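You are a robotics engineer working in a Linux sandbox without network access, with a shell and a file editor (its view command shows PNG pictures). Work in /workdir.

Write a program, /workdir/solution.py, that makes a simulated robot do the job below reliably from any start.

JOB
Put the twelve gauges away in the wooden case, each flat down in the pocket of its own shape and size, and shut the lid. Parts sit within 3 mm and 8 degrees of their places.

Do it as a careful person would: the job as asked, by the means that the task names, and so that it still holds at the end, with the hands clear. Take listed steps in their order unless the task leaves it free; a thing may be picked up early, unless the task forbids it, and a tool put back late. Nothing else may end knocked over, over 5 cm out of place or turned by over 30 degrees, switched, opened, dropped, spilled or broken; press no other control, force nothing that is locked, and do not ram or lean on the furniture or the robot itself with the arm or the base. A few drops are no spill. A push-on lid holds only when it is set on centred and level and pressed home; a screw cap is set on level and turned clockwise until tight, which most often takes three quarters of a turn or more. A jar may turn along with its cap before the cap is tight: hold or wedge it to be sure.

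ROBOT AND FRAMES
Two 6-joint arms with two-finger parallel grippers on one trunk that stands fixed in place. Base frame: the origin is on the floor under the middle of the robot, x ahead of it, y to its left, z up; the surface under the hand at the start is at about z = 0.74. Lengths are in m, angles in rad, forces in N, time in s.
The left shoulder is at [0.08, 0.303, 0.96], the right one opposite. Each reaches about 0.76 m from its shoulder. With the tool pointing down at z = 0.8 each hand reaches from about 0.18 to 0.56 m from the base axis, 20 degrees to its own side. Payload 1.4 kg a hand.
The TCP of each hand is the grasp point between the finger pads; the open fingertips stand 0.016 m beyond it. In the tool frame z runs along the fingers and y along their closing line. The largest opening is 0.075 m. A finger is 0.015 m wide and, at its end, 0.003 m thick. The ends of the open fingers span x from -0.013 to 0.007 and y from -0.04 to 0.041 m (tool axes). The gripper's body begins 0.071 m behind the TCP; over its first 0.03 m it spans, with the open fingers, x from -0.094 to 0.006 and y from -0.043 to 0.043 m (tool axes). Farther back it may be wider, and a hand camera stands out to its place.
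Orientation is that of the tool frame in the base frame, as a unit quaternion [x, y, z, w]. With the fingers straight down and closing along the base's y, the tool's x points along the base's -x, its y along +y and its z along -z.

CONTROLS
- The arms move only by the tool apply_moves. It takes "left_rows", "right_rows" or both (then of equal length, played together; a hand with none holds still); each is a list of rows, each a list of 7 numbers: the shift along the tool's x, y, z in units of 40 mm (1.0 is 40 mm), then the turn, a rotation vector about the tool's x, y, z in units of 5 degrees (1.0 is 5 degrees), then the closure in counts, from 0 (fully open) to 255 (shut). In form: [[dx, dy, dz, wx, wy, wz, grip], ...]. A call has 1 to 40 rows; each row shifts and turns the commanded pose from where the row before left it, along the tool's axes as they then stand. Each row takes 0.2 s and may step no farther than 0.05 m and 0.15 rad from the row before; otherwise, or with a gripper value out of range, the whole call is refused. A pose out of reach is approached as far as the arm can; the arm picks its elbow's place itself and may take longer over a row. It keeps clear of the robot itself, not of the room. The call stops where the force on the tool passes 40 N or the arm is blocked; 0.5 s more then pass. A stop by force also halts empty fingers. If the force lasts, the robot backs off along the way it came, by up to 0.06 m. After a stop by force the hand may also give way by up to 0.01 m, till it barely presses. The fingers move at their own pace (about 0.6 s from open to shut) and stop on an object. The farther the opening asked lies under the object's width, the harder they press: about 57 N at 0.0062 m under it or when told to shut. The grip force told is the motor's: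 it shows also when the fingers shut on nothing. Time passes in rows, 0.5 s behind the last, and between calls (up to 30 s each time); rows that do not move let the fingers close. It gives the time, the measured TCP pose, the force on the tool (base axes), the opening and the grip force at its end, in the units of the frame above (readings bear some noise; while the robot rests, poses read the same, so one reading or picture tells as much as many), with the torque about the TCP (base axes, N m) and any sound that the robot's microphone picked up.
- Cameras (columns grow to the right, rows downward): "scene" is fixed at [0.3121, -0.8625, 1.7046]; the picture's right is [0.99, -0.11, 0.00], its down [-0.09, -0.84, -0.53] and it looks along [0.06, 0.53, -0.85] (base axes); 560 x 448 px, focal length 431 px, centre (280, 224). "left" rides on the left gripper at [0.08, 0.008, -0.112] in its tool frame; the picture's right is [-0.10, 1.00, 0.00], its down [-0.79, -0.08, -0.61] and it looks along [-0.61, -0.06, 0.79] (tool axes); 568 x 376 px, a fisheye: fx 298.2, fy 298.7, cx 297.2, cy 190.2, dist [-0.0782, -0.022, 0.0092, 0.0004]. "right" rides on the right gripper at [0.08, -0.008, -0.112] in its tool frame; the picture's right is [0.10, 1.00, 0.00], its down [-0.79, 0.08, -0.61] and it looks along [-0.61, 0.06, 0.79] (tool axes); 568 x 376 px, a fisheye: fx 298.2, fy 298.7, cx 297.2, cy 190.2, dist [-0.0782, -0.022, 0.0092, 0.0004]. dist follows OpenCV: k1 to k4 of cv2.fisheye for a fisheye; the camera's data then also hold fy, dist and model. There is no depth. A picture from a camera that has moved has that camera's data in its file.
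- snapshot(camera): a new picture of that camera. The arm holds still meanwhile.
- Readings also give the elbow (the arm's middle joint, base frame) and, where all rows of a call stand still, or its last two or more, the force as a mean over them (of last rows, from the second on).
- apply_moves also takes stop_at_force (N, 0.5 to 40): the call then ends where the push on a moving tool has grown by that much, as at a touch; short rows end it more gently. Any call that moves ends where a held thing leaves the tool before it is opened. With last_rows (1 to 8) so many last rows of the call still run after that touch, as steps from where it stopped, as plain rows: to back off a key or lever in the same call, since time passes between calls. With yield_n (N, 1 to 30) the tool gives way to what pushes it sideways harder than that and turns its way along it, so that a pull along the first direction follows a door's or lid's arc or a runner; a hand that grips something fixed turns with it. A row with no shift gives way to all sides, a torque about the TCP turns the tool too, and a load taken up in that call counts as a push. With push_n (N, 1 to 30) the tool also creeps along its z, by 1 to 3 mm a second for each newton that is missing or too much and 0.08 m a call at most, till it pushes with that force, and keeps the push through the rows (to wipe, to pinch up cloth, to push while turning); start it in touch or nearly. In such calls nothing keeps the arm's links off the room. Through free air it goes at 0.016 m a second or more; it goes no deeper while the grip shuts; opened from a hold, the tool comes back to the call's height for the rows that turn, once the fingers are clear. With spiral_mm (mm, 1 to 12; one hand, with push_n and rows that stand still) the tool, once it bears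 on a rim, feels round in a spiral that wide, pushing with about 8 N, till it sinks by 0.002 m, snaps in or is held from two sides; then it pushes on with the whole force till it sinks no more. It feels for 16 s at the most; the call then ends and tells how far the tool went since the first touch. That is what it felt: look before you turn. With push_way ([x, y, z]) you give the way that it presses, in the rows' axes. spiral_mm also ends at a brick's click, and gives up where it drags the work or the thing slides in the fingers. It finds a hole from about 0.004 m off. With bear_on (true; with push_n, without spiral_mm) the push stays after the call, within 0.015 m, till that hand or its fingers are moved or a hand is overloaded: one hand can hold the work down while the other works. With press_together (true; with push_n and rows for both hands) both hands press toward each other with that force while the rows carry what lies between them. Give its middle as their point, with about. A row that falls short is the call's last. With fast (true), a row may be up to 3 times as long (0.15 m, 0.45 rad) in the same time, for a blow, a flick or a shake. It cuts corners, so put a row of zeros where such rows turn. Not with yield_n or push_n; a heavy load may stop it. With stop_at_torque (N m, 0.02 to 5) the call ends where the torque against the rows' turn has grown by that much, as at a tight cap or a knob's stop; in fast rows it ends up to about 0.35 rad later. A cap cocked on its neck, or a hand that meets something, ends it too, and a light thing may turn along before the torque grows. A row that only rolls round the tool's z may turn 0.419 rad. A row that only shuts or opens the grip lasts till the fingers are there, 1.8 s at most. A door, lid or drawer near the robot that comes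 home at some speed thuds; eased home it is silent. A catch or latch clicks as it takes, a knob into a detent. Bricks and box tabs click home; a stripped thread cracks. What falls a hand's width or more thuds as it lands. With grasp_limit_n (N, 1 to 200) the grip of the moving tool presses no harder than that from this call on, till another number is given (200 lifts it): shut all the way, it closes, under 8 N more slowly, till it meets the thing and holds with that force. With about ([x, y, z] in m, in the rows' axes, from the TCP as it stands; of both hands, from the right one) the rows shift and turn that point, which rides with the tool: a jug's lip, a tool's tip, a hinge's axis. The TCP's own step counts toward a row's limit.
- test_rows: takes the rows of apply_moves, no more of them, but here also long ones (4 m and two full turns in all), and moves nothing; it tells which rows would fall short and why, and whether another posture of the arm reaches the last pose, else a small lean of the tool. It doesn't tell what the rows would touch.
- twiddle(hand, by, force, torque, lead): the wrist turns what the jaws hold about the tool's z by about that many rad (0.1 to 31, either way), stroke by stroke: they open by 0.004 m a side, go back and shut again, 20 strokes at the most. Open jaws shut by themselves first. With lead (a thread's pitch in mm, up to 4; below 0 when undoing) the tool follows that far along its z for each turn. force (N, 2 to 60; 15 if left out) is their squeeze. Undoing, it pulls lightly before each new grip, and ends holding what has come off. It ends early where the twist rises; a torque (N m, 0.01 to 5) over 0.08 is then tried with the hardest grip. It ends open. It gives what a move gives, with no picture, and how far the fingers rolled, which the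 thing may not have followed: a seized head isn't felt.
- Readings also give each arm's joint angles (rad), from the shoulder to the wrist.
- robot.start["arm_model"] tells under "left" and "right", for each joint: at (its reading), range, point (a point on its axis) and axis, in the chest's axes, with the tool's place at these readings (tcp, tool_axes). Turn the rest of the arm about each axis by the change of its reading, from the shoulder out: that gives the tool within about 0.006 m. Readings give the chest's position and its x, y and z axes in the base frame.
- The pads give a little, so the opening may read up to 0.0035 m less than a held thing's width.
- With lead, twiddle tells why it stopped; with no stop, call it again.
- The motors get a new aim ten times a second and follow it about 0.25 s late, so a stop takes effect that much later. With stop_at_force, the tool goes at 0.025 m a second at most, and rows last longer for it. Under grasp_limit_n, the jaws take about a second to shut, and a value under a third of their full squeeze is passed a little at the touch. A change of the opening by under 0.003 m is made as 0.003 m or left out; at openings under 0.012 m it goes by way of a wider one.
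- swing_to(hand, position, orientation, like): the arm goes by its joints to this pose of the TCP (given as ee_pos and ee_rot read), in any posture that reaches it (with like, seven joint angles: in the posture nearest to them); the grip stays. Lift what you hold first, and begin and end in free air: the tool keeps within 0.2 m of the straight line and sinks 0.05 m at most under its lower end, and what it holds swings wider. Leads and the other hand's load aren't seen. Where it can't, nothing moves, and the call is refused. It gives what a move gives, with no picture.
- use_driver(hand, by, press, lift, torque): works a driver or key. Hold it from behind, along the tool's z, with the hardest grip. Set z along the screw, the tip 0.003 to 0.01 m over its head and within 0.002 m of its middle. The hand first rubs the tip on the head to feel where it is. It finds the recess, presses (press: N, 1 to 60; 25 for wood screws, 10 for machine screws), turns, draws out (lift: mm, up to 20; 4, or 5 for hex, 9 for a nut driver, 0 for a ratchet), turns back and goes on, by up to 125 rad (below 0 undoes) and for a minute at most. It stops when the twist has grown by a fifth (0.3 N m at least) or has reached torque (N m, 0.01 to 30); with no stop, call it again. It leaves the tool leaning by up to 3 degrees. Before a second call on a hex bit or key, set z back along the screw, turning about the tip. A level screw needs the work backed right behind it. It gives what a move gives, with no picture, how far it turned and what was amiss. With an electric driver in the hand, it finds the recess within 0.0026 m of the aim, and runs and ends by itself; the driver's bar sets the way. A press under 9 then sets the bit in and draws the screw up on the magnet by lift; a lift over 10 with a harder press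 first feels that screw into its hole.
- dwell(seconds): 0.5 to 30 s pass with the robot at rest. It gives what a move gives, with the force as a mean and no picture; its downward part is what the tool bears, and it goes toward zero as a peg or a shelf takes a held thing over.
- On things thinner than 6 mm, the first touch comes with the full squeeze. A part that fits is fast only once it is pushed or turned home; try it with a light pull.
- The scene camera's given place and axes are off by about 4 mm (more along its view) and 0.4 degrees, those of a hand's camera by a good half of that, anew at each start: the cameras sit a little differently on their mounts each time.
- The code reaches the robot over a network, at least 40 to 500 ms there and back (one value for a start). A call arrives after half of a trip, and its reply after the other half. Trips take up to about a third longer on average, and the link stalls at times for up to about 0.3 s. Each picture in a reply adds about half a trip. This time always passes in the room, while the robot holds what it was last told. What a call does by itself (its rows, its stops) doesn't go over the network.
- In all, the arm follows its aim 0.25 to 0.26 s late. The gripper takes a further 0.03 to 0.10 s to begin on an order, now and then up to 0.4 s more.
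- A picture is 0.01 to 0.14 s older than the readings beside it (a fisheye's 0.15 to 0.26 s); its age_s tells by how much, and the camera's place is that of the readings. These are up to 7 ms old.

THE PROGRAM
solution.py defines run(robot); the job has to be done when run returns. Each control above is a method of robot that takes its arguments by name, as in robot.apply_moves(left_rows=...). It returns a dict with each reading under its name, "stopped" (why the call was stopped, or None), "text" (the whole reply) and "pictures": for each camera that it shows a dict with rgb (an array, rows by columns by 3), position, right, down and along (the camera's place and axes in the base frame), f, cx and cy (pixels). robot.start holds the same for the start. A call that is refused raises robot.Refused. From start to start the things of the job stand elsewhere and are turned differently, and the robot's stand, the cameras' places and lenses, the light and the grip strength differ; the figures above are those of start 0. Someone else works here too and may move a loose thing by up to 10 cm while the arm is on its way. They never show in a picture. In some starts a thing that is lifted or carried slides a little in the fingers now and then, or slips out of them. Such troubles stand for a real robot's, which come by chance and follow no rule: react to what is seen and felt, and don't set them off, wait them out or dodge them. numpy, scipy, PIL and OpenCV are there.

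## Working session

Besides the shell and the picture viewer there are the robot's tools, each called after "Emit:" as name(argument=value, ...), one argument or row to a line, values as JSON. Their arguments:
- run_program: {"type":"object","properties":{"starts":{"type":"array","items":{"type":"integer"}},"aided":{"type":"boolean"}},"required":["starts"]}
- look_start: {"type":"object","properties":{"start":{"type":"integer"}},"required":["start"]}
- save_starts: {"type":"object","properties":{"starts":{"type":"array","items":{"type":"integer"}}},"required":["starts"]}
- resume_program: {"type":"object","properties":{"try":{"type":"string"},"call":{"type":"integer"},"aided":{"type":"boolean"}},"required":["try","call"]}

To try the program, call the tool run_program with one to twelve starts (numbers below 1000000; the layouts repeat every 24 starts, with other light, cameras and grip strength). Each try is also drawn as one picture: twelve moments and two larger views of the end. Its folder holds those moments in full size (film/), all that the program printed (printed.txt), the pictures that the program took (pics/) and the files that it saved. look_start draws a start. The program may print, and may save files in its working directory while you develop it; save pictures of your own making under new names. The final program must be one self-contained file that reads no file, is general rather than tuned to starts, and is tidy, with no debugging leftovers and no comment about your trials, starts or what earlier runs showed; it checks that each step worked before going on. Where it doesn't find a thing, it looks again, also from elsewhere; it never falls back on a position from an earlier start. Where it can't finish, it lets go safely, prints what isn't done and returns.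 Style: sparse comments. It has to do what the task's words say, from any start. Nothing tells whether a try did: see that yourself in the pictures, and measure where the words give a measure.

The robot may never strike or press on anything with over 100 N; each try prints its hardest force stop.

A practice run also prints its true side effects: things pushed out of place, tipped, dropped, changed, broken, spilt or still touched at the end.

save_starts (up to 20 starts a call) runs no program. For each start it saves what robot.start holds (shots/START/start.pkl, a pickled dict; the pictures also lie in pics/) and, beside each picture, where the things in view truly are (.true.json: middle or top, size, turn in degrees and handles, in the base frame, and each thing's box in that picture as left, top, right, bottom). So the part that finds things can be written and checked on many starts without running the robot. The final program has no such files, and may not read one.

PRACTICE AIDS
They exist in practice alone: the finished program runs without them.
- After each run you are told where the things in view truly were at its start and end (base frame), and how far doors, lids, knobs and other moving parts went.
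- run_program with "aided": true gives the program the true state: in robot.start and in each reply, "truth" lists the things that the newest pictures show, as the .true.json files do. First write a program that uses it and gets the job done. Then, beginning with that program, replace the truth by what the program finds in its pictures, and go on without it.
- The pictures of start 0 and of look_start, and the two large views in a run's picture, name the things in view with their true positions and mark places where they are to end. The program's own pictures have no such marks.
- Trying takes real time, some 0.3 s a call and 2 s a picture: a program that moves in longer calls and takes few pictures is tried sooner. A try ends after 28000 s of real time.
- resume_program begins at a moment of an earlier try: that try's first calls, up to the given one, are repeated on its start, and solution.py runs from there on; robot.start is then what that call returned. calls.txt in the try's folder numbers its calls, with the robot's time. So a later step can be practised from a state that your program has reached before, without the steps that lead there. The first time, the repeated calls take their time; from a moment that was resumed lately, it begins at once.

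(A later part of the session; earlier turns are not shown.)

Emit:
run_program(
  starts=[216,217,218,219,220,221,222,223,224,225,226,227],
)

```text
start 216: the program ran to its end; ended at 929 s after 382 calls; force stops 0; side effects: none; picture: runs/026_start216/film.png
truly, at the start (base frame, m): gauge case middle [0.394, -0.385, 0.756], turned 161.0 degrees; long gauge block middle [0.415, -0.064, 0.752], turned -124.0 degrees; medium gauge block middle [0.12, -0.607, 0.752], turned 128.0 degrees; short gauge block middle [0.56, 0.006, 0.752], turned -168.0 degrees; vee block middle [0.108, -0.5, 0.754], turned -165.0 degrees; large ring gauge middle [0.198, -0.547, 0.752], turned -127.0 degrees; medium ring gauge middle [0.524, -0.091, 0.752], turned -133.0 degrees; small ring gauge middle [0.245, -0.63, 0.752], turned -146.0 degrees; hexagon gauge middle [0.48, -0.003, 0.752], turned 150.0 degrees; angle gauge middle [0.309, -0.696, 0.752], turned -56.0 degrees; large master sphere middle [0.708, -0.003, 0.761], turned -1.0 degrees; medium master sphere middle [0.51, -0.138, 0.757], turned -14.0 degrees; small master sphere middle [0.738, -0.181, 0.754], turned -3.0 degrees; gauge case lid middle [0.34, -0.548, 0.863], turned to 112.0 degrees (shut 0.0, open 112.0)
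truly, at the end (base frame, m): gauge case middle [0.394, -0.385, 0.756], turned 161.0 degrees; long gauge block middle [0.519, -0.356, 0.772], turned -18.0 degrees; medium gauge block middle [0.437, -0.328, 0.772], turned 161.0 degrees; short gauge block middle [0.374, -0.306, 0.772], turned 161.0 degrees; vee block middle [0.305, -0.288, 0.774], turned -18.0 degrees; large ring gauge middle [0.502, -0.416, 0.772], turned -26.0 degrees; medium ring gauge middle [0.421, -0.389, 0.772], turned 88.0 degrees; small ring gauge middle [0.352, -0.366, 0.772], turned -120.0 degrees; hexagon gauge middle [0.284, -0.348, 0.772], turned -139.0 degrees; angle gauge middle [0.263, -0.411, 0.772], turned 162.0 degrees; large master sphere middle [0.479, -0.485, 0.78], turned -2.0 degrees; medium master sphere middle [0.407, -0.461, 0.778], turned -30.0 degrees; small master sphere middle [0.339, -0.439, 0.776], turned -88.0 degrees; gauge case lid middle [0.395, -0.385, 0.798], turned to -0.0 degrees (shut 0.0, open 112.0)
truly, parts that move: gauge case lid turns from 0 (shut) to 112 (open) degrees: 112 at the start, 0 to 112 on the way, -0 at the end
All twelve gauges are in their pockets and the lid is shut.

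start 217: the program ran to its end; ended at 1069 s after 441 calls; force stops 0; side effects: none; picture: runs/026_start217/film.png
truly, at the start (base frame, m): gauge case middle [0.462, 0.073, 0.756], turned -90.0 degrees; long gauge block middle [0.311, 0.181, 0.752], turned 41.0 degrees; medium gauge block middle [0.563, -0.139, 0.752], turned -25.0 degrees; short gauge block middle [0.509, 0.52, 0.752], turned 86.0 degrees; vee block middle [0.389, -0.206, 0.754], turned -105.0 degrees; large ring gauge middle [0.455, -0.334, 0.752], turned -34.0 degrees; medium ring gauge middle [0.372, 0.332, 0.752], turned -133.0 degrees; small ring gauge middle [0.364, -0.376, 0.752], turned -15.0 degrees; hexagon gauge middle [0.507, 0.286, 0.752], turned -163.0 degrees; angle gauge middle [0.33, -0.161, 0.752], turned -67.0 degrees; large master sphere middle [0.345, 0.479, 0.761], turned -143.0 degrees; medium master sphere middle [0.657, 0.231, 0.766], turned -83.0 degrees; small master sphere middle [0.487, 0.37, 0.754], turned 88.0 degrees; sphere rest middle [0.642, 0.291, 0.746], turned -76.0 degrees; gauge case lid middle [0.633, 0.072, 0.863], turned to 112.0 degrees (shut 0.0, open 112.0)
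truly, at the end (base frame, m): gauge case middle [0.462, 0.073, 0.756], turned -90.0 degrees; long gauge block middle [0.394, 0.181, 0.772], turned -90.0 degrees; medium gauge block middle [0.395, 0.095, 0.772], turned -90.0 degrees; short gauge block middle [0.394, 0.028, 0.772], turned 90.0 degrees; vee block middle [0.397, -0.043, 0.774], turned -91.0 degrees; large ring gauge middle [0.457, 0.186, 0.772], turned 101.0 degrees; medium ring gauge middle [0.457, 0.099, 0.772], turned 136.0 degrees; small ring gauge middle [0.457, 0.027, 0.772], turned -61.0 degrees; hexagon gauge middle [0.462, -0.043, 0.772], turned -151.0 degrees; angle gauge middle [0.527, -0.044, 0.772], turned -90.0 degrees; large master sphere middle [0.529, 0.185, 0.78], turned 82.0 degrees; medium master sphere middle [0.53, 0.109, 0.778], turned 174.0 degrees; small master sphere middle [0.531, 0.035, 0.776], turned -27.0 degrees; gauge case lid middle [0.461, 0.073, 0.798], turned to -0.0 degrees (shut 0.0, open 112.0)
truly, parts that move: gauge case lid turns from 0 (shut) to 112 (open) degrees: 112 at the start, -0 to 112 on the way, -0 at the end
All twelve gauges are in their pockets and the lid is shut.

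start 218: the program ran to its end; ended at 1522 s after 673 calls; force stops 0; side effects: none; picture: runs/026_start218/film.png
truly, at the start (base frame, m): gauge case middle [0.575, -0.075, 0.756], turned -171.0 degrees; long gauge block middle [0.326, -0.007, 0.752], turned 119.0 degrees; medium gauge block middle [0.394, -0.381, 0.752], turned 61.0 degrees; short gauge block middle [0.365, 0.097, 0.752], turned 157.0 degrees; vee block middle [0.365, -0.259, 0.754], turned -147.0 degrees; large ring gauge middle [0.483, -0.266, 0.752], turned -101.0 degrees; medium ring gauge middle [0.314, 0.315, 0.752], turned 52.0 degrees; small ring gauge middle [0.451, -0.557, 0.752], turned 95.0 degrees; hexagon gauge middle [0.278, 0.212, 0.752], turned 106.0 degrees; angle gauge middle [0.324, -0.09, 0.752], turned 75.0 degrees; large master sphere middle [0.558, 0.322, 0.761], turned 140.0 degrees; medium master sphere middle [0.42, 0.376, 0.757], turned 36.0 degrees; small master sphere middle [0.665, 0.114, 0.754], turned 130.0 degrees; sphere rest middle [0.48, 0.216, 0.746], turned -90.0 degrees; gauge case lid middle [0.6, -0.244, 0.863], turned to 112.0 degrees (shut 0.0, open 112.0)
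truly, at the end (base frame, m): gauge case middle [0.571, -0.074, 0.756], turned -175.0 degrees; long gauge block middle [0.671, 0.005, 0.772], turned 5.0 degrees; medium gauge block middle [0.586, -0.004, 0.772], turned 6.0 degrees; short gauge block middle [0.52, -0.01, 0.772], turned -174.0 degrees; vee block middle [0.449, -0.021, 0.774], turned 5.0 degrees; large ring gauge middle [0.681, -0.058, 0.772], turned -89.0 degrees; medium ring gauge middle [0.596, -0.066, 0.772], turned -47.0 degrees; small ring gauge middle [0.525, -0.073, 0.772], turned 176.0 degrees; hexagon gauge middle [0.455, -0.085, 0.772], turned 66.0 degrees; angle gauge middle [0.46, -0.15, 0.772], turned -174.0 degrees; large master sphere middle [0.69, -0.13, 0.78], turned 65.0 degrees; medium master sphere middle [0.612, -0.138, 0.778], turned -63.0 degrees; small master sphere middle [0.542, -0.146, 0.776], turned 120.0 degrees; sphere rest middle [0.48, 0.216, 0.746], turned -90.0 degrees
truly, parts that move: gauge case lid turns from 0 (shut) to 112 (open) degrees: 112 at the start, -0 to 112 on the way, -0 at the end
All twelve gauges are in their pockets and the lid is shut.

start 219: the program ran to its end; ended at 1183 s after 505 calls; force stops 0; side effects: none; picture: runs/026_start219/film.png
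truly, at the start (base frame, m): gauge case middle [0.352, -0.049, 0.756], turned -89.0 degrees; long gauge block middle [0.59, 0.149, 0.752], turned 25.0 degrees; medium gauge block middle [0.37, -0.3, 0.752], turned 118.0 degrees; short gauge block middle [0.404, 0.297, 0.752], turned -103.0 degrees; vee block middle [0.232, -0.315, 0.754], turned -23.0 degrees; large ring gauge middle [0.307, -0.45, 0.752], turned 23.0 degrees; medium ring gauge middle [0.245, 0.419, 0.752], turned -122.0 degrees; small ring gauge middle [0.405, -0.392, 0.752], turned 177.0 degrees; hexagon gauge middle [0.255, 0.233, 0.752], turned -79.0 degrees; angle gauge middle [0.533, -0.154, 0.752], turned -163.0 degrees; large master sphere middle [0.401, 0.207, 0.761], turned 21.0 degrees; medium master sphere middle [0.521, 0.08, 0.757], turned 104.0 degrees; small master sphere middle [0.522, 0.15, 0.754], turned 57.0 degrees; sphere rest middle [0.48, 0.266, 0.746], turned -90.0 degrees; gauge case lid middle [0.523, -0.047, 0.863], turned to 112.0 degrees (shut 0.0, open 112.0)
truly, at the end (base frame, m): gauge case middle [0.352, -0.049, 0.756], turned -89.0 degrees; long gauge block middle [0.283, 0.059, 0.772], turned -90.0 degrees; medium gauge block middle [0.284, -0.028, 0.772], turned -90.0 degrees; short gauge block middle [0.284, -0.094, 0.772], turned -89.0 degrees; vee block middle [0.289, -0.166, 0.774], turned 91.0 degrees; large ring gauge middle [0.345, 0.063, 0.772], turned -171.0 degrees; medium ring gauge middle [0.347, -0.023, 0.772], turned 88.0 degrees; small ring gauge middle [0.348, -0.094, 0.772], turned -123.0 degrees; hexagon gauge middle [0.353, -0.165, 0.772], turned 32.0 degrees; angle gauge middle [0.42, -0.163, 0.772], turned -89.0 degrees; large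 master sphere middle [0.419, 0.064, 0.78], turned -83.0 degrees; medium master sphere middle [0.419, -0.013, 0.778], turned 148.0 degrees; small master sphere middle [0.422, -0.083, 0.776], turned -167.0 degrees; sphere rest middle [0.48, 0.265, 0.746], turned -90.0 degrees; gauge case lid middle [0.352, -0.049, 0.798], turned to -0.0 degrees (shut 0.0, open 112.0)
truly, parts that move: gauge case lid turns from 0 (shut) to 112 (open) degrees: 112 at the start, 0 to 112 on the way, -0 at the end
All twelve gauges are in their pockets and the lid is shut.

start 220: the program ran to its end; ended at 1572 s after 671 calls; force stops 0; side effects: none; picture: runs/026_start220/film.png
truly, at the start (base frame, m): gauge case middle [0.547, -0.07, 0.756], turned 177.0 degrees; long gauge block middle [0.364, 0.267, 0.752], turned -45.0 degrees; medium gauge block middle [0.319, -0.096, 0.752], turned 10.0 degrees; short gauge block middle [0.469, 0.221, 0.752], turned -94.0 degrees; vee block middle [0.371, -0.353, 0.754], turned 35.0 degrees; large ring gauge middle [0.67, -0.278, 0.752], turned -140.0 degrees; medium ring gauge middle [0.316, 0.178, 0.752], turned -27.0 degrees; small ring gauge middle [0.461, -0.29, 0.752], turned -172.0 degrees; hexagon gauge middle [0.574, 0.19, 0.752], turned 164.0 degrees; angle gauge middle [0.549, -0.347, 0.752], turned -133.0 degrees; large master sphere middle [0.657, 0.148, 0.761], turned 65.0 degrees; medium master sphere middle [0.417, 0.45, 0.757], turned 179.0 degrees; small master sphere middle [0.423, 0.16, 0.754], turned -37.0 degrees; gauge case lid middle [0.538, -0.241, 0.863], turned to 112.0 degrees (shut 0.0, open 112.0); sphere rest middle [0.58, 0.316, 0.746], turned -90.0 degrees
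truly, at the end (base frame, m): gauge case middle [0.547, -0.07, 0.756], turned 177.0 degrees; long gauge block middle [0.659, -0.008, 0.772], turned -3.0 degrees; medium gauge block middle [0.573, -0.003, 0.772], turned -4.0 degrees; short gauge block middle [0.507, 0.0, 0.772], turned 177.0 degrees; vee block middle [0.435, 0.0, 0.774], turned 177.0 degrees; large ring gauge middle [0.66, -0.071, 0.772], turned -113.0 degrees; medium ring gauge middle [0.574, -0.065, 0.772], turned 164.0 degrees; small ring gauge middle [0.501, -0.063, 0.772], turned 70.0 degrees; hexagon gauge middle [0.432, -0.064, 0.772], turned 117.0 degrees; angle gauge middle [0.428, -0.13, 0.772], turned 177.0 degrees; large master sphere middle [0.657, -0.144, 0.78], turned -13.0 degrees; medium master sphere middle [0.581, -0.139, 0.778], turned 76.0 degrees; small master sphere middle [0.507, -0.135, 0.776], turned -59.0 degrees; sphere rest middle [0.58, 0.316, 0.746], turned -90.0 degrees
truly, parts that move: gauge case lid turns from 0 (shut) to 112 (open) degrees: 112 at the start, -0 to 112 on the way, -0 at the end
All twelve gauges are in their pockets and the lid is shut.

start 221: the program ran to its end; ended at 1003 s after 454 calls; force stops 0; side effects: none; picture: runs/026_start221/film.png
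truly, at the start (base frame, m): gauge case middle [0.569, 0.0, 0.756], turned -8.0 degrees; long gauge block middle [0.27, 0.262, 0.752], turned 102.0 degrees; medium gauge block middle [0.317, -0.305, 0.752], turned 84.0 degrees; short gauge block middle [0.375, 0.336, 0.752], turned 43.0 degrees; vee block middle [0.309, 0.048, 0.754], turned 21.0 degrees; large ring gauge middle [0.516, -0.223, 0.752], turned -56.0 degrees; medium ring gauge middle [0.308, 0.437, 0.752], turned -41.0 degrees; small ring gauge middle [0.539, -0.303, 0.752], turned 117.0 degrees; hexagon gauge middle [0.399, 0.194, 0.752], turned -93.0 degrees; angle gauge middle [0.292, -0.071, 0.752], turned 49.0 degrees; large master sphere middle [0.657, 0.24, 0.773], turned 123.0 degrees; medium master sphere middle [0.539, 0.423, 0.757], turned 91.0 degrees; small master sphere middle [0.551, 0.335, 0.754], turned 40.0 degrees; gauge case lid middle [0.594, 0.169, 0.863], turned to 112.0 degrees (shut 0.0, open 112.0); sphere rest middle [0.637, 0.236, 0.746], turned -82.0 degrees
truly, at the end (base frame, m): gauge case middle [0.569, 0.0, 0.756], turned -8.0 degrees; long gauge block middle [0.453, -0.052, 0.772], turned 172.0 degrees; medium gauge block middle [0.538, -0.064, 0.772], turned -8.0 degrees; short gauge block middle [0.603, -0.074, 0.772], turned 171.0 degrees; vee block middle [0.675, -0.081, 0.774], turned -8.0 degrees; large ring gauge middle [0.457, 0.011, 0.772], turned -49.0 degrees; medium ring gauge middle [0.542, -0.001, 0.772], turned -110.0 degrees; small ring gauge middle [0.614, -0.012, 0.772], turned 139.0 degrees; hexagon gauge middle [0.684, -0.017, 0.772], turned -68.0 degrees; angle gauge middle [0.694, 0.048, 0.772], turned -9.0 degrees; large master sphere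 middle [0.469, 0.084, 0.78], turned 35.0 degrees; medium master sphere middle [0.542, 0.073, 0.778], turned -67.0 degrees; small master sphere middle [0.616, 0.062, 0.776], turned -102.0 degrees
truly, parts that move: gauge case lid turns from 0 (shut) to 112 (open) degrees: 112 at the start, -0 to 112 on the way, -0 at the end
All twelve gauges are in their pockets and the lid is shut.

start 222: the program ran to its end; ended at 1222 s after 528 calls; force stops 0; side effects: none; picture: runs/026_start222/film.png
truly, at the start (base frame, m): gauge case middle [0.395, 0.063, 0.756], turned -99.0 degrees; long gauge block middle [0.42, 0.317, 0.752], turned 89.0 degrees; medium gauge block middle [0.45, -0.315, 0.752], turned 85.0 degrees; short gauge block middle [0.299, 0.558, 0.752], turned 132.0 degrees; vee block middle [0.251, -0.246, 0.754], turned -178.0 degrees; large ring gauge middle [0.575, -0.106, 0.752], turned 171.0 degrees; medium ring gauge middle [0.527, 0.497, 0.752], turned 4.0 degrees; small ring gauge middle [0.338, -0.297, 0.752], turned 28.0 degrees; hexagon gauge middle [0.283, 0.43, 0.752], turned -128.0 degrees; angle gauge middle [0.271, -0.172, 0.752], turned 41.0 degrees; large master sphere middle [0.349, 0.452, 0.761], turned 92.0 degrees; medium master sphere middle [0.43, 0.507, 0.757], turned 116.0 degrees; small master sphere middle [0.59, 0.374, 0.754], turned -64.0 degrees; sphere rest middle [0.48, 0.366, 0.746], turned -90.0 degrees; gauge case lid middle [0.564, 0.037, 0.863], turned to 112.0 degrees (shut 0.0, open 112.0)
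truly, at the end (base frame, m): gauge case middle [0.395, 0.062, 0.756], turned -99.0 degrees; long gauge block middle [0.343, 0.179, 0.772], turned 81.0 degrees; medium gauge block middle [0.331, 0.095, 0.772], turned 80.0 degrees; short gauge block middle [0.321, 0.028, 0.772], turned 81.0 degrees; vee block middle [0.314, -0.043, 0.774], turned -99.0 degrees; large ring gauge middle [0.407, 0.175, 0.772], turned 115.0 degrees; medium ring gauge middle [0.394, 0.089, 0.772], turned 170.0 degrees; small ring gauge middle [0.383, 0.017, 0.772], turned 142.0 degrees; hexagon gauge middle [0.376, -0.052, 0.772], turned 81.0 degrees; angle gauge middle [0.443, -0.063, 0.772], turned -99.0 degrees; large master sphere middle [0.478, 0.163, 0.78], turned -52.0 degrees; medium master sphere middle [0.468, 0.087, 0.778], turned -29.0 degrees; small master sphere middle [0.457, 0.016, 0.776], turned 47.0 degrees; sphere rest middle [0.48, 0.366, 0.746], turned -90.0 degrees; gauge case lid middle [0.394, 0.062, 0.798], turned to -0.0 degrees (shut 0.0, open 112.0)
truly, parts that move: gauge case lid turns from 0 (shut) to 112 (open) degrees: 112 at the start, -0 to 112 on the way, -0 at the end
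All twelve gauges are in their pockets and the lid is shut.

start 223: the program ran to its end; ended at 944 s after 396 calls; force stops 0; side effects: none; picture: runs/026_start223/film.png
truly, at the start (base frame, m): gauge case middle [0.464, -0.075, 0.756], turned -100.0 degrees; long gauge block middle [0.325, 0.137, 0.752], turned -180.0 degrees; medium gauge block middle [0.518, -0.354, 0.752], turned -168.0 degrees; short gauge block middle [0.442, 0.382, 0.752], turned -101.0 degrees; vee block middle [0.262, -0.022, 0.754], turned 54.0 degrees; large ring gauge middle [0.401, -0.334, 0.752], turned 39.0 degrees; medium ring gauge middle [0.375, 0.253, 0.752], turned 41.0 degrees; small ring gauge middle [0.288, -0.414, 0.752], turned -58.0 degrees; hexagon gauge middle [0.297, 0.218, 0.752], turned 113.0 degrees; angle gauge middle [0.26, -0.232, 0.752], turned 19.0 degrees; large master sphere middle [0.369, 0.377, 0.761], turned 93.0 degrees; medium master sphere middle [0.224, 0.255, 0.757], turned -33.0 degrees; small master sphere middle [0.312, 0.333, 0.754], turned -107.0 degrees; sphere rest middle [0.48, 0.216, 0.746], turned -90.0 degrees
truly, at the end (base frame, m): gauge case middle [0.464, -0.075, 0.756], turned -100.0 degrees; long gauge block middle [0.417, 0.044, 0.772], turned 79.0 degrees; medium gauge block middle [0.402, -0.041, 0.772], turned -100.0 degrees; short gauge block middle [0.389, -0.107, 0.772], turned -101.0 degrees; vee block middle [0.38, -0.178, 0.774], turned 79.0 degrees; large ring gauge middle [0.48, 0.036, 0.772], turned -31.0 degrees; medium ring gauge middle [0.465, -0.048, 0.772], turned -90.0 degrees; small ring gauge middle [0.451, -0.119, 0.772], turned 52.0 degrees; hexagon gauge middle [0.443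, -0.189, 0.772], turned 19.0 degrees; angle gauge middle [0.508, -0.201, 0.772], turned -100.0 degrees; large master sphere middle [0.55, 0.023, 0.78], turned 53.0 degrees; medium master sphere middle [0.538, -0.051, 0.778], turned 154.0 degrees; small master sphere middle [0.525, -0.123, 0.776], turned -159.0 degrees; sphere rest middle [0.48, 0.216, 0.746], turned -90.0 degrees; gauge case lid middle [0.463, -0.075, 0.798], turned to -0.0 degrees (shut 0.0, open 112.0)
truly, parts that move: gauge case lid turns from 0 (shut) to 112 (open) degrees: 112 at the start, -0 to 112 on the way, -0 at the end
All twelve gauges are in their pockets and the lid is shut.

start 224: the program ran to its end; ended at 1178 s after 507 calls; force stops 0; side effects: none; picture: runs/026_start224/film.png
truly, at the start (base frame, m): gauge case middle [0.441, -0.091, 0.756], turned -171.0 degrees; long gauge block middle [0.65, 0.174, 0.752], turned 67.0 degrees; medium gauge block middle [0.451, -0.42, 0.752], turned 15.0 degrees; short gauge block middle [0.338, 0.274, 0.752], turned -168.0 degrees; vee block middle [0.665, -0.286, 0.754], turned 16.0 degrees; large ring gauge middle [0.467, -0.315, 0.752], turned 160.0 degrees; medium ring gauge middle [0.337, 0.211, 0.752], turned -163.0 degrees; small ring gauge middle [0.353, -0.322, 0.752], turned 29.0 degrees; hexagon gauge middle [0.653, 0.353, 0.752], turned -73.0 degrees; angle gauge middle [0.643, -0.37, 0.752], turned 22.0 degrees; large master sphere middle [0.453, 0.441, 0.761], turned -109.0 degrees; medium master sphere middle [0.272, 0.384, 0.757], turned -145.0 degrees; small master sphere middle [0.385, 0.367, 0.754], turned 91.0 degrees; gauge case lid middle [0.468, -0.26, 0.863], turned to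 112.0 degrees (shut 0.0, open 112.0); sphere rest middle [0.53, 0.266, 0.746], turned -90.0 degrees
truly, at the end (base frame, m): gauge case middle [0.442, -0.092, 0.756], turned -171.0 degrees; long gauge block middle [0.538, -0.008, 0.772], turned 9.0 degrees; medium gauge block middle [0.453, -0.021, 0.772], turned 8.0 degrees; short gauge block middle [0.387, -0.031, 0.772], turned -172.0 degrees; vee block middle [0.317, -0.046, 0.774], turned 9.0 degrees; large ring gauge middle [0.552, -0.07, 0.772], turned 49.0 degrees; medium ring gauge middle [0.467, -0.083, 0.772], turned 82.0 degrees; small ring gauge middle [0.395, -0.093, 0.772], turned 127.0 degrees; hexagon gauge middle [0.326, -0.109, 0.772], turned -171.0 degrees; angle gauge middle [0.337, -0.175, 0.772], turned -171.0 degrees; large master sphere middle [0.562, -0.142, 0.78], turned -134.0 degrees; medium master sphere middle [0.487, -0.152, 0.778], turned 155.0 degrees; small master sphere middle [0.416, -0.165, 0.776], turned 146.0 degrees; sphere rest middle [0.53, 0.266, 0.746], turned -90.0 degrees; gauge case lid middle [0.441, -0.091, 0.798], turned to -0.0 degrees (shut 0.0, open 112.0)
truly, parts that move: gauge case lid turns from 0 (shut) to 112 (open) degrees: 112 at the start, -0 to 112 on the way, -0 at the end
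All twelve gauges are in their pockets and the lid is shut.

start 225: the program ran to its end; ended at 986 s after 444 calls; force stops 0; side effects: none; picture: runs/026_start225/film.png
truly, at the start (base frame, m): gauge case middle [0.49, -0.124, 0.756], turned -104.0 degrees; long gauge block middle [0.239, 0.026, 0.752], turned 116.0 degrees; medium gauge block middle [0.196, -0.256, 0.752], turned -78.0 degrees; short gauge block middle [0.177, 0.17, 0.752], turned 96.0 degrees; vee block middle [0.213, -0.052, 0.754], turned -146.0 degrees; large ring gauge middle [0.266, -0.54, 0.752], turned -71.0 degrees; medium ring gauge middle [0.242, 0.191, 0.752], turned -110.0 degrees; small ring gauge middle [0.24, -0.437, 0.752], turned 29.0 degrees; hexagon gauge middle [0.55, 0.163, 0.752], turned 130.0 degrees; angle gauge middle [0.394, -0.423, 0.752], turned -7.0 degrees; large master sphere middle [0.341, 0.197, 0.761], turned -41.0 degrees; medium master sphere middle [0.503, 0.267, 0.757], turned 136.0 degrees; small master sphere middle [0.224, 0.295, 0.754], turned 17.0 degrees; sphere rest middle [0.43, 0.216, 0.746], turned -90.0 degrees; gauge case lid middle [0.656, -0.166, 0.863], turned to 112.0 degrees (shut 0.0, open 112.0)
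truly, at the end (base frame, m): gauge case middle [0.49, -0.124, 0.756], turned -104.0 degrees; long gauge block middle [0.452, -0.002, 0.772], turned -104.0 degrees; medium gauge block middle [0.43, -0.085, 0.772], turned -105.0 degrees; short gauge block middle [0.414, -0.15, 0.772], turned 75.0 degrees; vee block middle [0.399, -0.22, 0.774], turned -104.0 degrees; large ring gauge middle [0.513, -0.014, 0.772], turned -100.0 degrees; medium ring gauge middle [0.492, -0.097, 0.772], turned 26.0 degrees; small ring gauge middle [0.475, -0.167, 0.772], turned 150.0 degrees; hexagon gauge middle [0.462, -0.236, 0.772], turned 135.0 degrees; angle gauge middle [0.526, -0.252, 0.772], turned -104.0 degrees; large master sphere middle [0.585, -0.033, 0.78], turned -66.0 degrees; medium master sphere middle [0.566, -0.106, 0.778], turned 79.0 degrees; small master sphere middle [0.547, -0.176, 0.776], turned 15.0 degrees; sphere rest middle [0.43, 0.216, 0.746], turned -90.0 degrees; gauge case lid middle [0.49, -0.124, 0.798], turned to -0.0 degrees (shut 0.0, open 112.0)
truly, parts that move: gauge case lid turns from 0 (shut) to 112 (open) degrees: 112 at the start, -0 to 112 on the way, -0 at the end
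All twelve gauges are in their pockets and the lid is shut.

start 226: the program ran to its end; ended at 799 s after 360 calls; force stops 0; side effects: none; picture: runs/026_start226/film.png
truly, at the start (base frame, m): gauge case middle [0.338, 0.145, 0.756], turned -84.0 degrees; long gauge block middle [0.554, 0.468, 0.752], turned 94.0 degrees; medium gauge block middle [0.463, -0.111, 0.752], turned -159.0 degrees; short gauge block middle [0.325, 0.616, 0.752], turned 169.0 degrees; vee block middle [0.327, -0.107, 0.754], turned 47.0 degrees; large ring gauge middle [0.235, -0.109, 0.752], turned 39.0 degrees; medium ring gauge middle [0.207, 0.367, 0.752], turned -124.0 degrees; small ring gauge middle [0.35, -0.208, 0.752], turned 127.0 degrees; hexagon gauge middle [0.192, 0.554, 0.752], turned -25.0 degrees; angle gauge middle [0.465, -0.267, 0.752], turned -84.0 degrees; large master sphere middle [0.308, 0.464, 0.761], turned -159.0 degrees; medium master sphere middle [0.481, 0.595, 0.757], turned 71.0 degrees; small master sphere middle [0.622, 0.302, 0.754], turned 154.0 degrees; gauge case lid middle [0.508, 0.161, 0.863], turned to 112.0 degrees (shut 0.0, open 112.0); sphere rest middle [0.43, 0.466, 0.746], turned -90.0 degrees
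truly, at the end (base frame, m): gauge case middle [0.338, 0.145, 0.756], turned -84.0 degrees; long gauge block middle [0.259, 0.246, 0.772], turned 95.0 degrees; medium gauge block middle [0.268, 0.161, 0.772], turned -85.0 degrees; short gauge block middle [0.274, 0.094, 0.772], turned 95.0 degrees; vee block middle [0.285, 0.023, 0.774], turned 96.0 degrees; large ring gauge middle [0.321, 0.256, 0.772], turned -1.0 degrees; medium ring gauge middle [0.33, 0.17, 0.772], turned -178.0 degrees; small ring gauge middle [0.337, 0.099, 0.772], turned -108.0 degrees; hexagon gauge middle [0.349, 0.029, 0.772], turned -144.0 degrees; angle gauge middle [0.415, 0.036, 0.772], turned -84.0 degrees; large master sphere middle [0.393, 0.263, 0.78], turned 71.0 degrees; medium master sphere middle [0.402, 0.187, 0.778], turned 46.0 degrees; small master sphere middle [0.408, 0.115, 0.776], turned -65.0 degrees; gauge case lid middle [0.337, 0.145, 0.798], turned to -0.0 degrees (shut 0.0, open 112.0); sphere rest middle [0.43, 0.466, 0.746], turned -90.0 degrees
truly, parts that move: gauge case lid turns from 0 (shut) to 112 (open) degrees: 112 at the start, -0 to 112 on the way, -0 at the end
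All twelve gauges are in their pockets and the lid is shut.

start 227: the program ran to its end; ended at 1081 s after 471 calls; force stops 0; side effects: none; picture: runs/026_start227/film.png
truly, at the start (base frame, m): gauge case middle [0.381, -0.101, 0.756], turned -83.0 degrees; long gauge block middle [0.288, 0.244, 0.752], turned 114.0 degrees; medium gauge block middle [0.348, -0.336, 0.752], turned 51.0 degrees; short gauge block middle [0.408, 0.121, 0.752], turned -175.0 degrees; vee block middle [0.404, -0.443, 0.754], turned 32.0 degrees; large ring gauge middle [0.672, -0.368, 0.752], turned -88.0 degrees; medium ring gauge middle [0.416, 0.233, 0.752], turned 53.0 degrees; small ring gauge middle [0.582, -0.152, 0.752], turned 16.0 degrees; hexagon gauge middle [0.636, 0.286, 0.752], turned 178.0 degrees; angle gauge middle [0.275, -0.393, 0.752], turned -93.0 degrees; large master sphere middle [0.294, 0.128, 0.761], turned -74.0 degrees; medium master sphere middle [0.616, 0.035, 0.757], turned -153.0 degrees; small master sphere middle [0.476, 0.339, 0.754], turned -72.0 degrees; sphere rest middle [0.53, 0.216, 0.746], turned -90.0 degrees; gauge case lid middle [0.551, -0.081, 0.863], turned to 112.0 degrees (shut 0.0, open 112.0)
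truly, at the end (base frame, m): gauge case middle [0.381, -0.102, 0.756], turned -83.0 degrees; long gauge block middle [0.3, -0.002, 0.772], turned 97.0 degrees; medium gauge block middle [0.311, -0.088, 0.772], turned 97.0 degrees; short gauge block middle [0.319, -0.154, 0.772], turned 97.0 degrees; vee block middle [0.331, -0.224, 0.774], turned 97.0 degrees; large ring gauge middle [0.363, 0.01, 0.772], turned -36.0 degrees; medium ring gauge middle [0.374, -0.076, 0.772], turned -75.0 degrees; small ring gauge middle [0.382, -0.147, 0.772], turned 143.0 degrees; hexagon gauge middle [0.395, -0.217, 0.772], turned 157.0 degrees; angle gauge middle [0.46, -0.208, 0.772], turned -83.0 degrees; large master sphere middle [0.434, 0.018, 0.78], turned -157.0 degrees; medium master sphere middle [0.444, -0.057, 0.778], turned 114.0 degrees; small master sphere middle [0.453, -0.13, 0.776], turned 100.0 degrees; gauge case lid middle [0.38, -0.102, 0.798], turned to -0.0 degrees (shut 0.0, open 112.0); sphere rest middle [0.53, 0.216, 0.746], turned -90.0 degrees
truly, parts that move: gauge case lid turns from 0 (shut) to 112 (open) degrees: 112 at the start, -0 to 112 on the way, -0 at the end
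All twelve gauges are in their pockets and the lid is shut.
```

View /workdir/runs/026_start218/film.png

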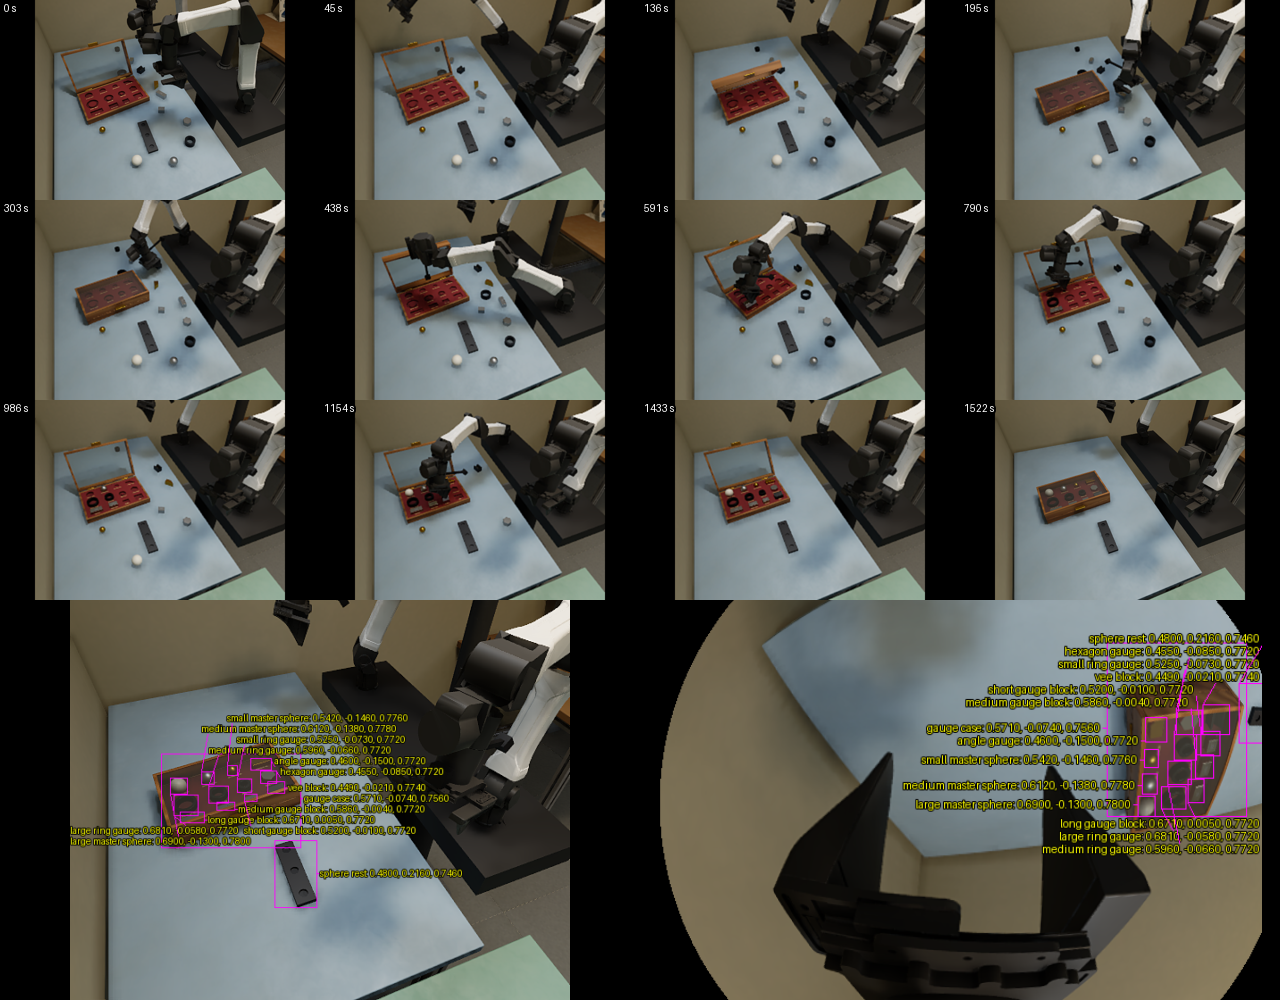

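```bash
cd /workdir && cp solution.py solution_026.py && ls runs/026_start218 && head -c 1200 runs/026_start218/calls.txt; for r in runs/026_start*; do echo "$r thud $(grep -ci thud $r/calls.txt) left $(grep -ci 'leaves\|slip\|left the' $r/calls.txt) blocked $(grep -ci blocked $r/calls.txt)"; done; sed -n 114,204p solution.py
```

```text
calls.txt
film
film.png
pics
printed.txt
solution.py
1 1.0 s swing_to
2 1.9 s swing_to
3 11.8 s apply_moves
4 14.7 s apply_moves
5 14.8 s snapshot
6 21.7 s apply_moves
7 22.9 s dwell
8 23.1 s snapshot
9 30.1 s apply_moves
10 31.3 s dwell
11 31.4 s snapshot
12 34.7 s apply_moves
13 35.9 s dwell
14 36.1 s snapshot
15 45.0 s apply_moves
16 46.2 s dwell
17 46.4 s snapshot
18 51.2 s apply_moves
19 55.9 s apply_moves
20 57.0 s dwell
21 57.2 s snapshot
22 60.4 s apply_moves
23 61.6 s dwell
24 61.8 s snapshot
25 96.5 s apply_moves
26 100.2 s apply_moves
27 101.4 s dwell
28 101.5 s snapshot
29 106.3 s apply_moves
30 107.5 s dwell
31 107.6 s snapshot
32 109.6 s apply_moves
33 118.2 s apply_moves
34 119.4 s apply_moves
35 120.6 s dwell
36 121.8 s dwell
37 122.6 s swing_to
38 123.9 s apply_moves
39 126.4 s apply_moves
40 126.5 s snapshot
41 128.4 s dwell
42 128.6 s snapshot
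43 136.1 s apply_moves
44 141.1 s apply_moves
45 142.3 s dwell
46 143.4 s dwell
47 143.6 s snapshot
48 148.5 s apply_moves
49 149.7 s dwell
50 149.8 s snapshot
51 152.2 s apply_moves
52 156.3 s apply_moves
53 163.8 s apply_moves
54 164.9 s dwell
55 167.2 s apply_moves
56 168.1 s swing_to
57 169.3 s apply_moves
58 171.8 s apply_moves
59 172.0 s snapshot
60 173.8 s dwell
61 174runs/026_start216 thud 0 left 0 blocked 0
runs/026_start217 thud 0 left 0 blocked 0
runs/026_start218 thud 0 left 0 blocked 0
runs/026_start219 thud 0 left 0 blocked 0
runs/026_start220 thud 0 left 0 blocked 0
runs/026_start221 thud 0 left 0 blocked 0
runs/026_start222 thud 0 left 0 blocked 0
runs/026_start223 thud 0 left 0 blocked 0
runs/026_start224 thud 0 left 0 blocked 0
runs/026_start225 thud 0 left 0 blocked 0
runs/026_start226 thud 0 left 0 blocked 0
runs/026_start227 thud 0 left 0 blocked 0
# ---------------------------------------------------------------- the things

TABLE = 0.74
RIM = TABLE + 0.032
INSERT = -0.003
POCKET_DEPTH = 0.009
PLAY = 0.001
BEVEL = 0.0002
CASE_BOX = (-0.165, -0.105, -0.032), (0.165, 0.105, 0.0)
LID_BOX = (-0.165, -0.212, 0.0), (0.165, -0.002, 0.040)
TAB_BOX = (-0.025, -0.229, 0.011), (0.025, -0.212, 0.017)
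LID_OPEN = np.radians(112)


def lid_frame(angle):
    return shift(0, 0.107, 0) @ rot(0, -np.asarray(angle))


@dataclass(frozen=True, eq=False)
class Gauge:
    """Its frame lies in the middle of its foot; `turns` counts the ways it fits its pocket."""
    name: str
    shape: str
    finish: str
    outline: np.ndarray
    height: float
    pocket: tuple
    turns: int
    bore: float = 0.0
    balance: float = 0.0

    @property
    def round(self):
        return self.shape in ("ring", "ball")

    @property
    def radius(self):
        return norm(self.outline).max()

    @property
    def box(self):
        return (*self.outline.min(0), 0.0), (*self.outline.max(0), self.height)

    @property
    def weight(self):
        area = cv2.contourArea(self.outline.astype(np.float32)) - np.pi * self.bore ** 2
        volume = area * self.height * {"ball": 0.67, "vee": 0.87}.get(self.shape, 1)
        return 9.81 * volume * (3900 if self.finish == "white" else 7900)

    @property
    def depth(self):
        return 0.245 * self.height if self.shape == "ball" else POCKET_DEPTH

    @property
    def seat(self):
        return shift(*self.pocket, INSERT - self.depth)

    def middle(self, pose):
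        return (pose @ up(self.height / 2))[..., :3, 3]


def block(name, length, pocket):
    return Gauge(name + " gauge block", "prism", "steel", rectangle(length, 0.024), 0.024, pocket, 2)


def ring(name, outer, inner, pocket):
    return Gauge(name + " ring gauge", "ring", "black", polygon(outer / 2, 24), 0.024, pocket, 24, inner / 2)


def ball(name, finish, size, pocket):
    return Gauge(name + " master sphere", "ball", finish, polygon(size / 2, 24), size, pocket, 24)


WEDGE = np.array([[-0.026, -0.012], [0.026, -0.012], [0.002, 0.012], [-0.026, 0.012]])
GAUGES = (
    block("long", 0.058, (-0.108, -0.068)),
    block("medium", 0.04267, (-0.022, -0.068)),
    block("short", 0.032, (0.045, -0.068)),
    Gauge("vee block", "vee", "black", rectangle(0.044, 0.032), 0.028, (0.116, -0.064), 2),
    ring("large", 0.058, 0.04267, (-0.112, -0.005)),
    ring("medium", 0.047, 0.030, (-0.026, -0.005)),
    ring("small", 0.036, 0.020, (0.046, -0.005)),
    Gauge("hexagon gauge", "prism", "steel", polygon(0.02078, 6, np.pi / 6), 0.024, (0.116, 0.0), 6),
    Gauge("angle gauge", "prism", "brass", WEDGE, 0.024, (0.116, 0.066), 1, balance=-0.007),
    ball("large", "white", 0.04267, (-0.112, 0.068)),
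    ball("medium", "steel", 0.035, (-0.036, 0.068)),
    ball("small", "brass", 0.028, (0.036, 0.068)),
)
REST = Gauge("sphere rest", "prism", "black", rectangle(0.17, 0.044), 0.012, None, 2)
```

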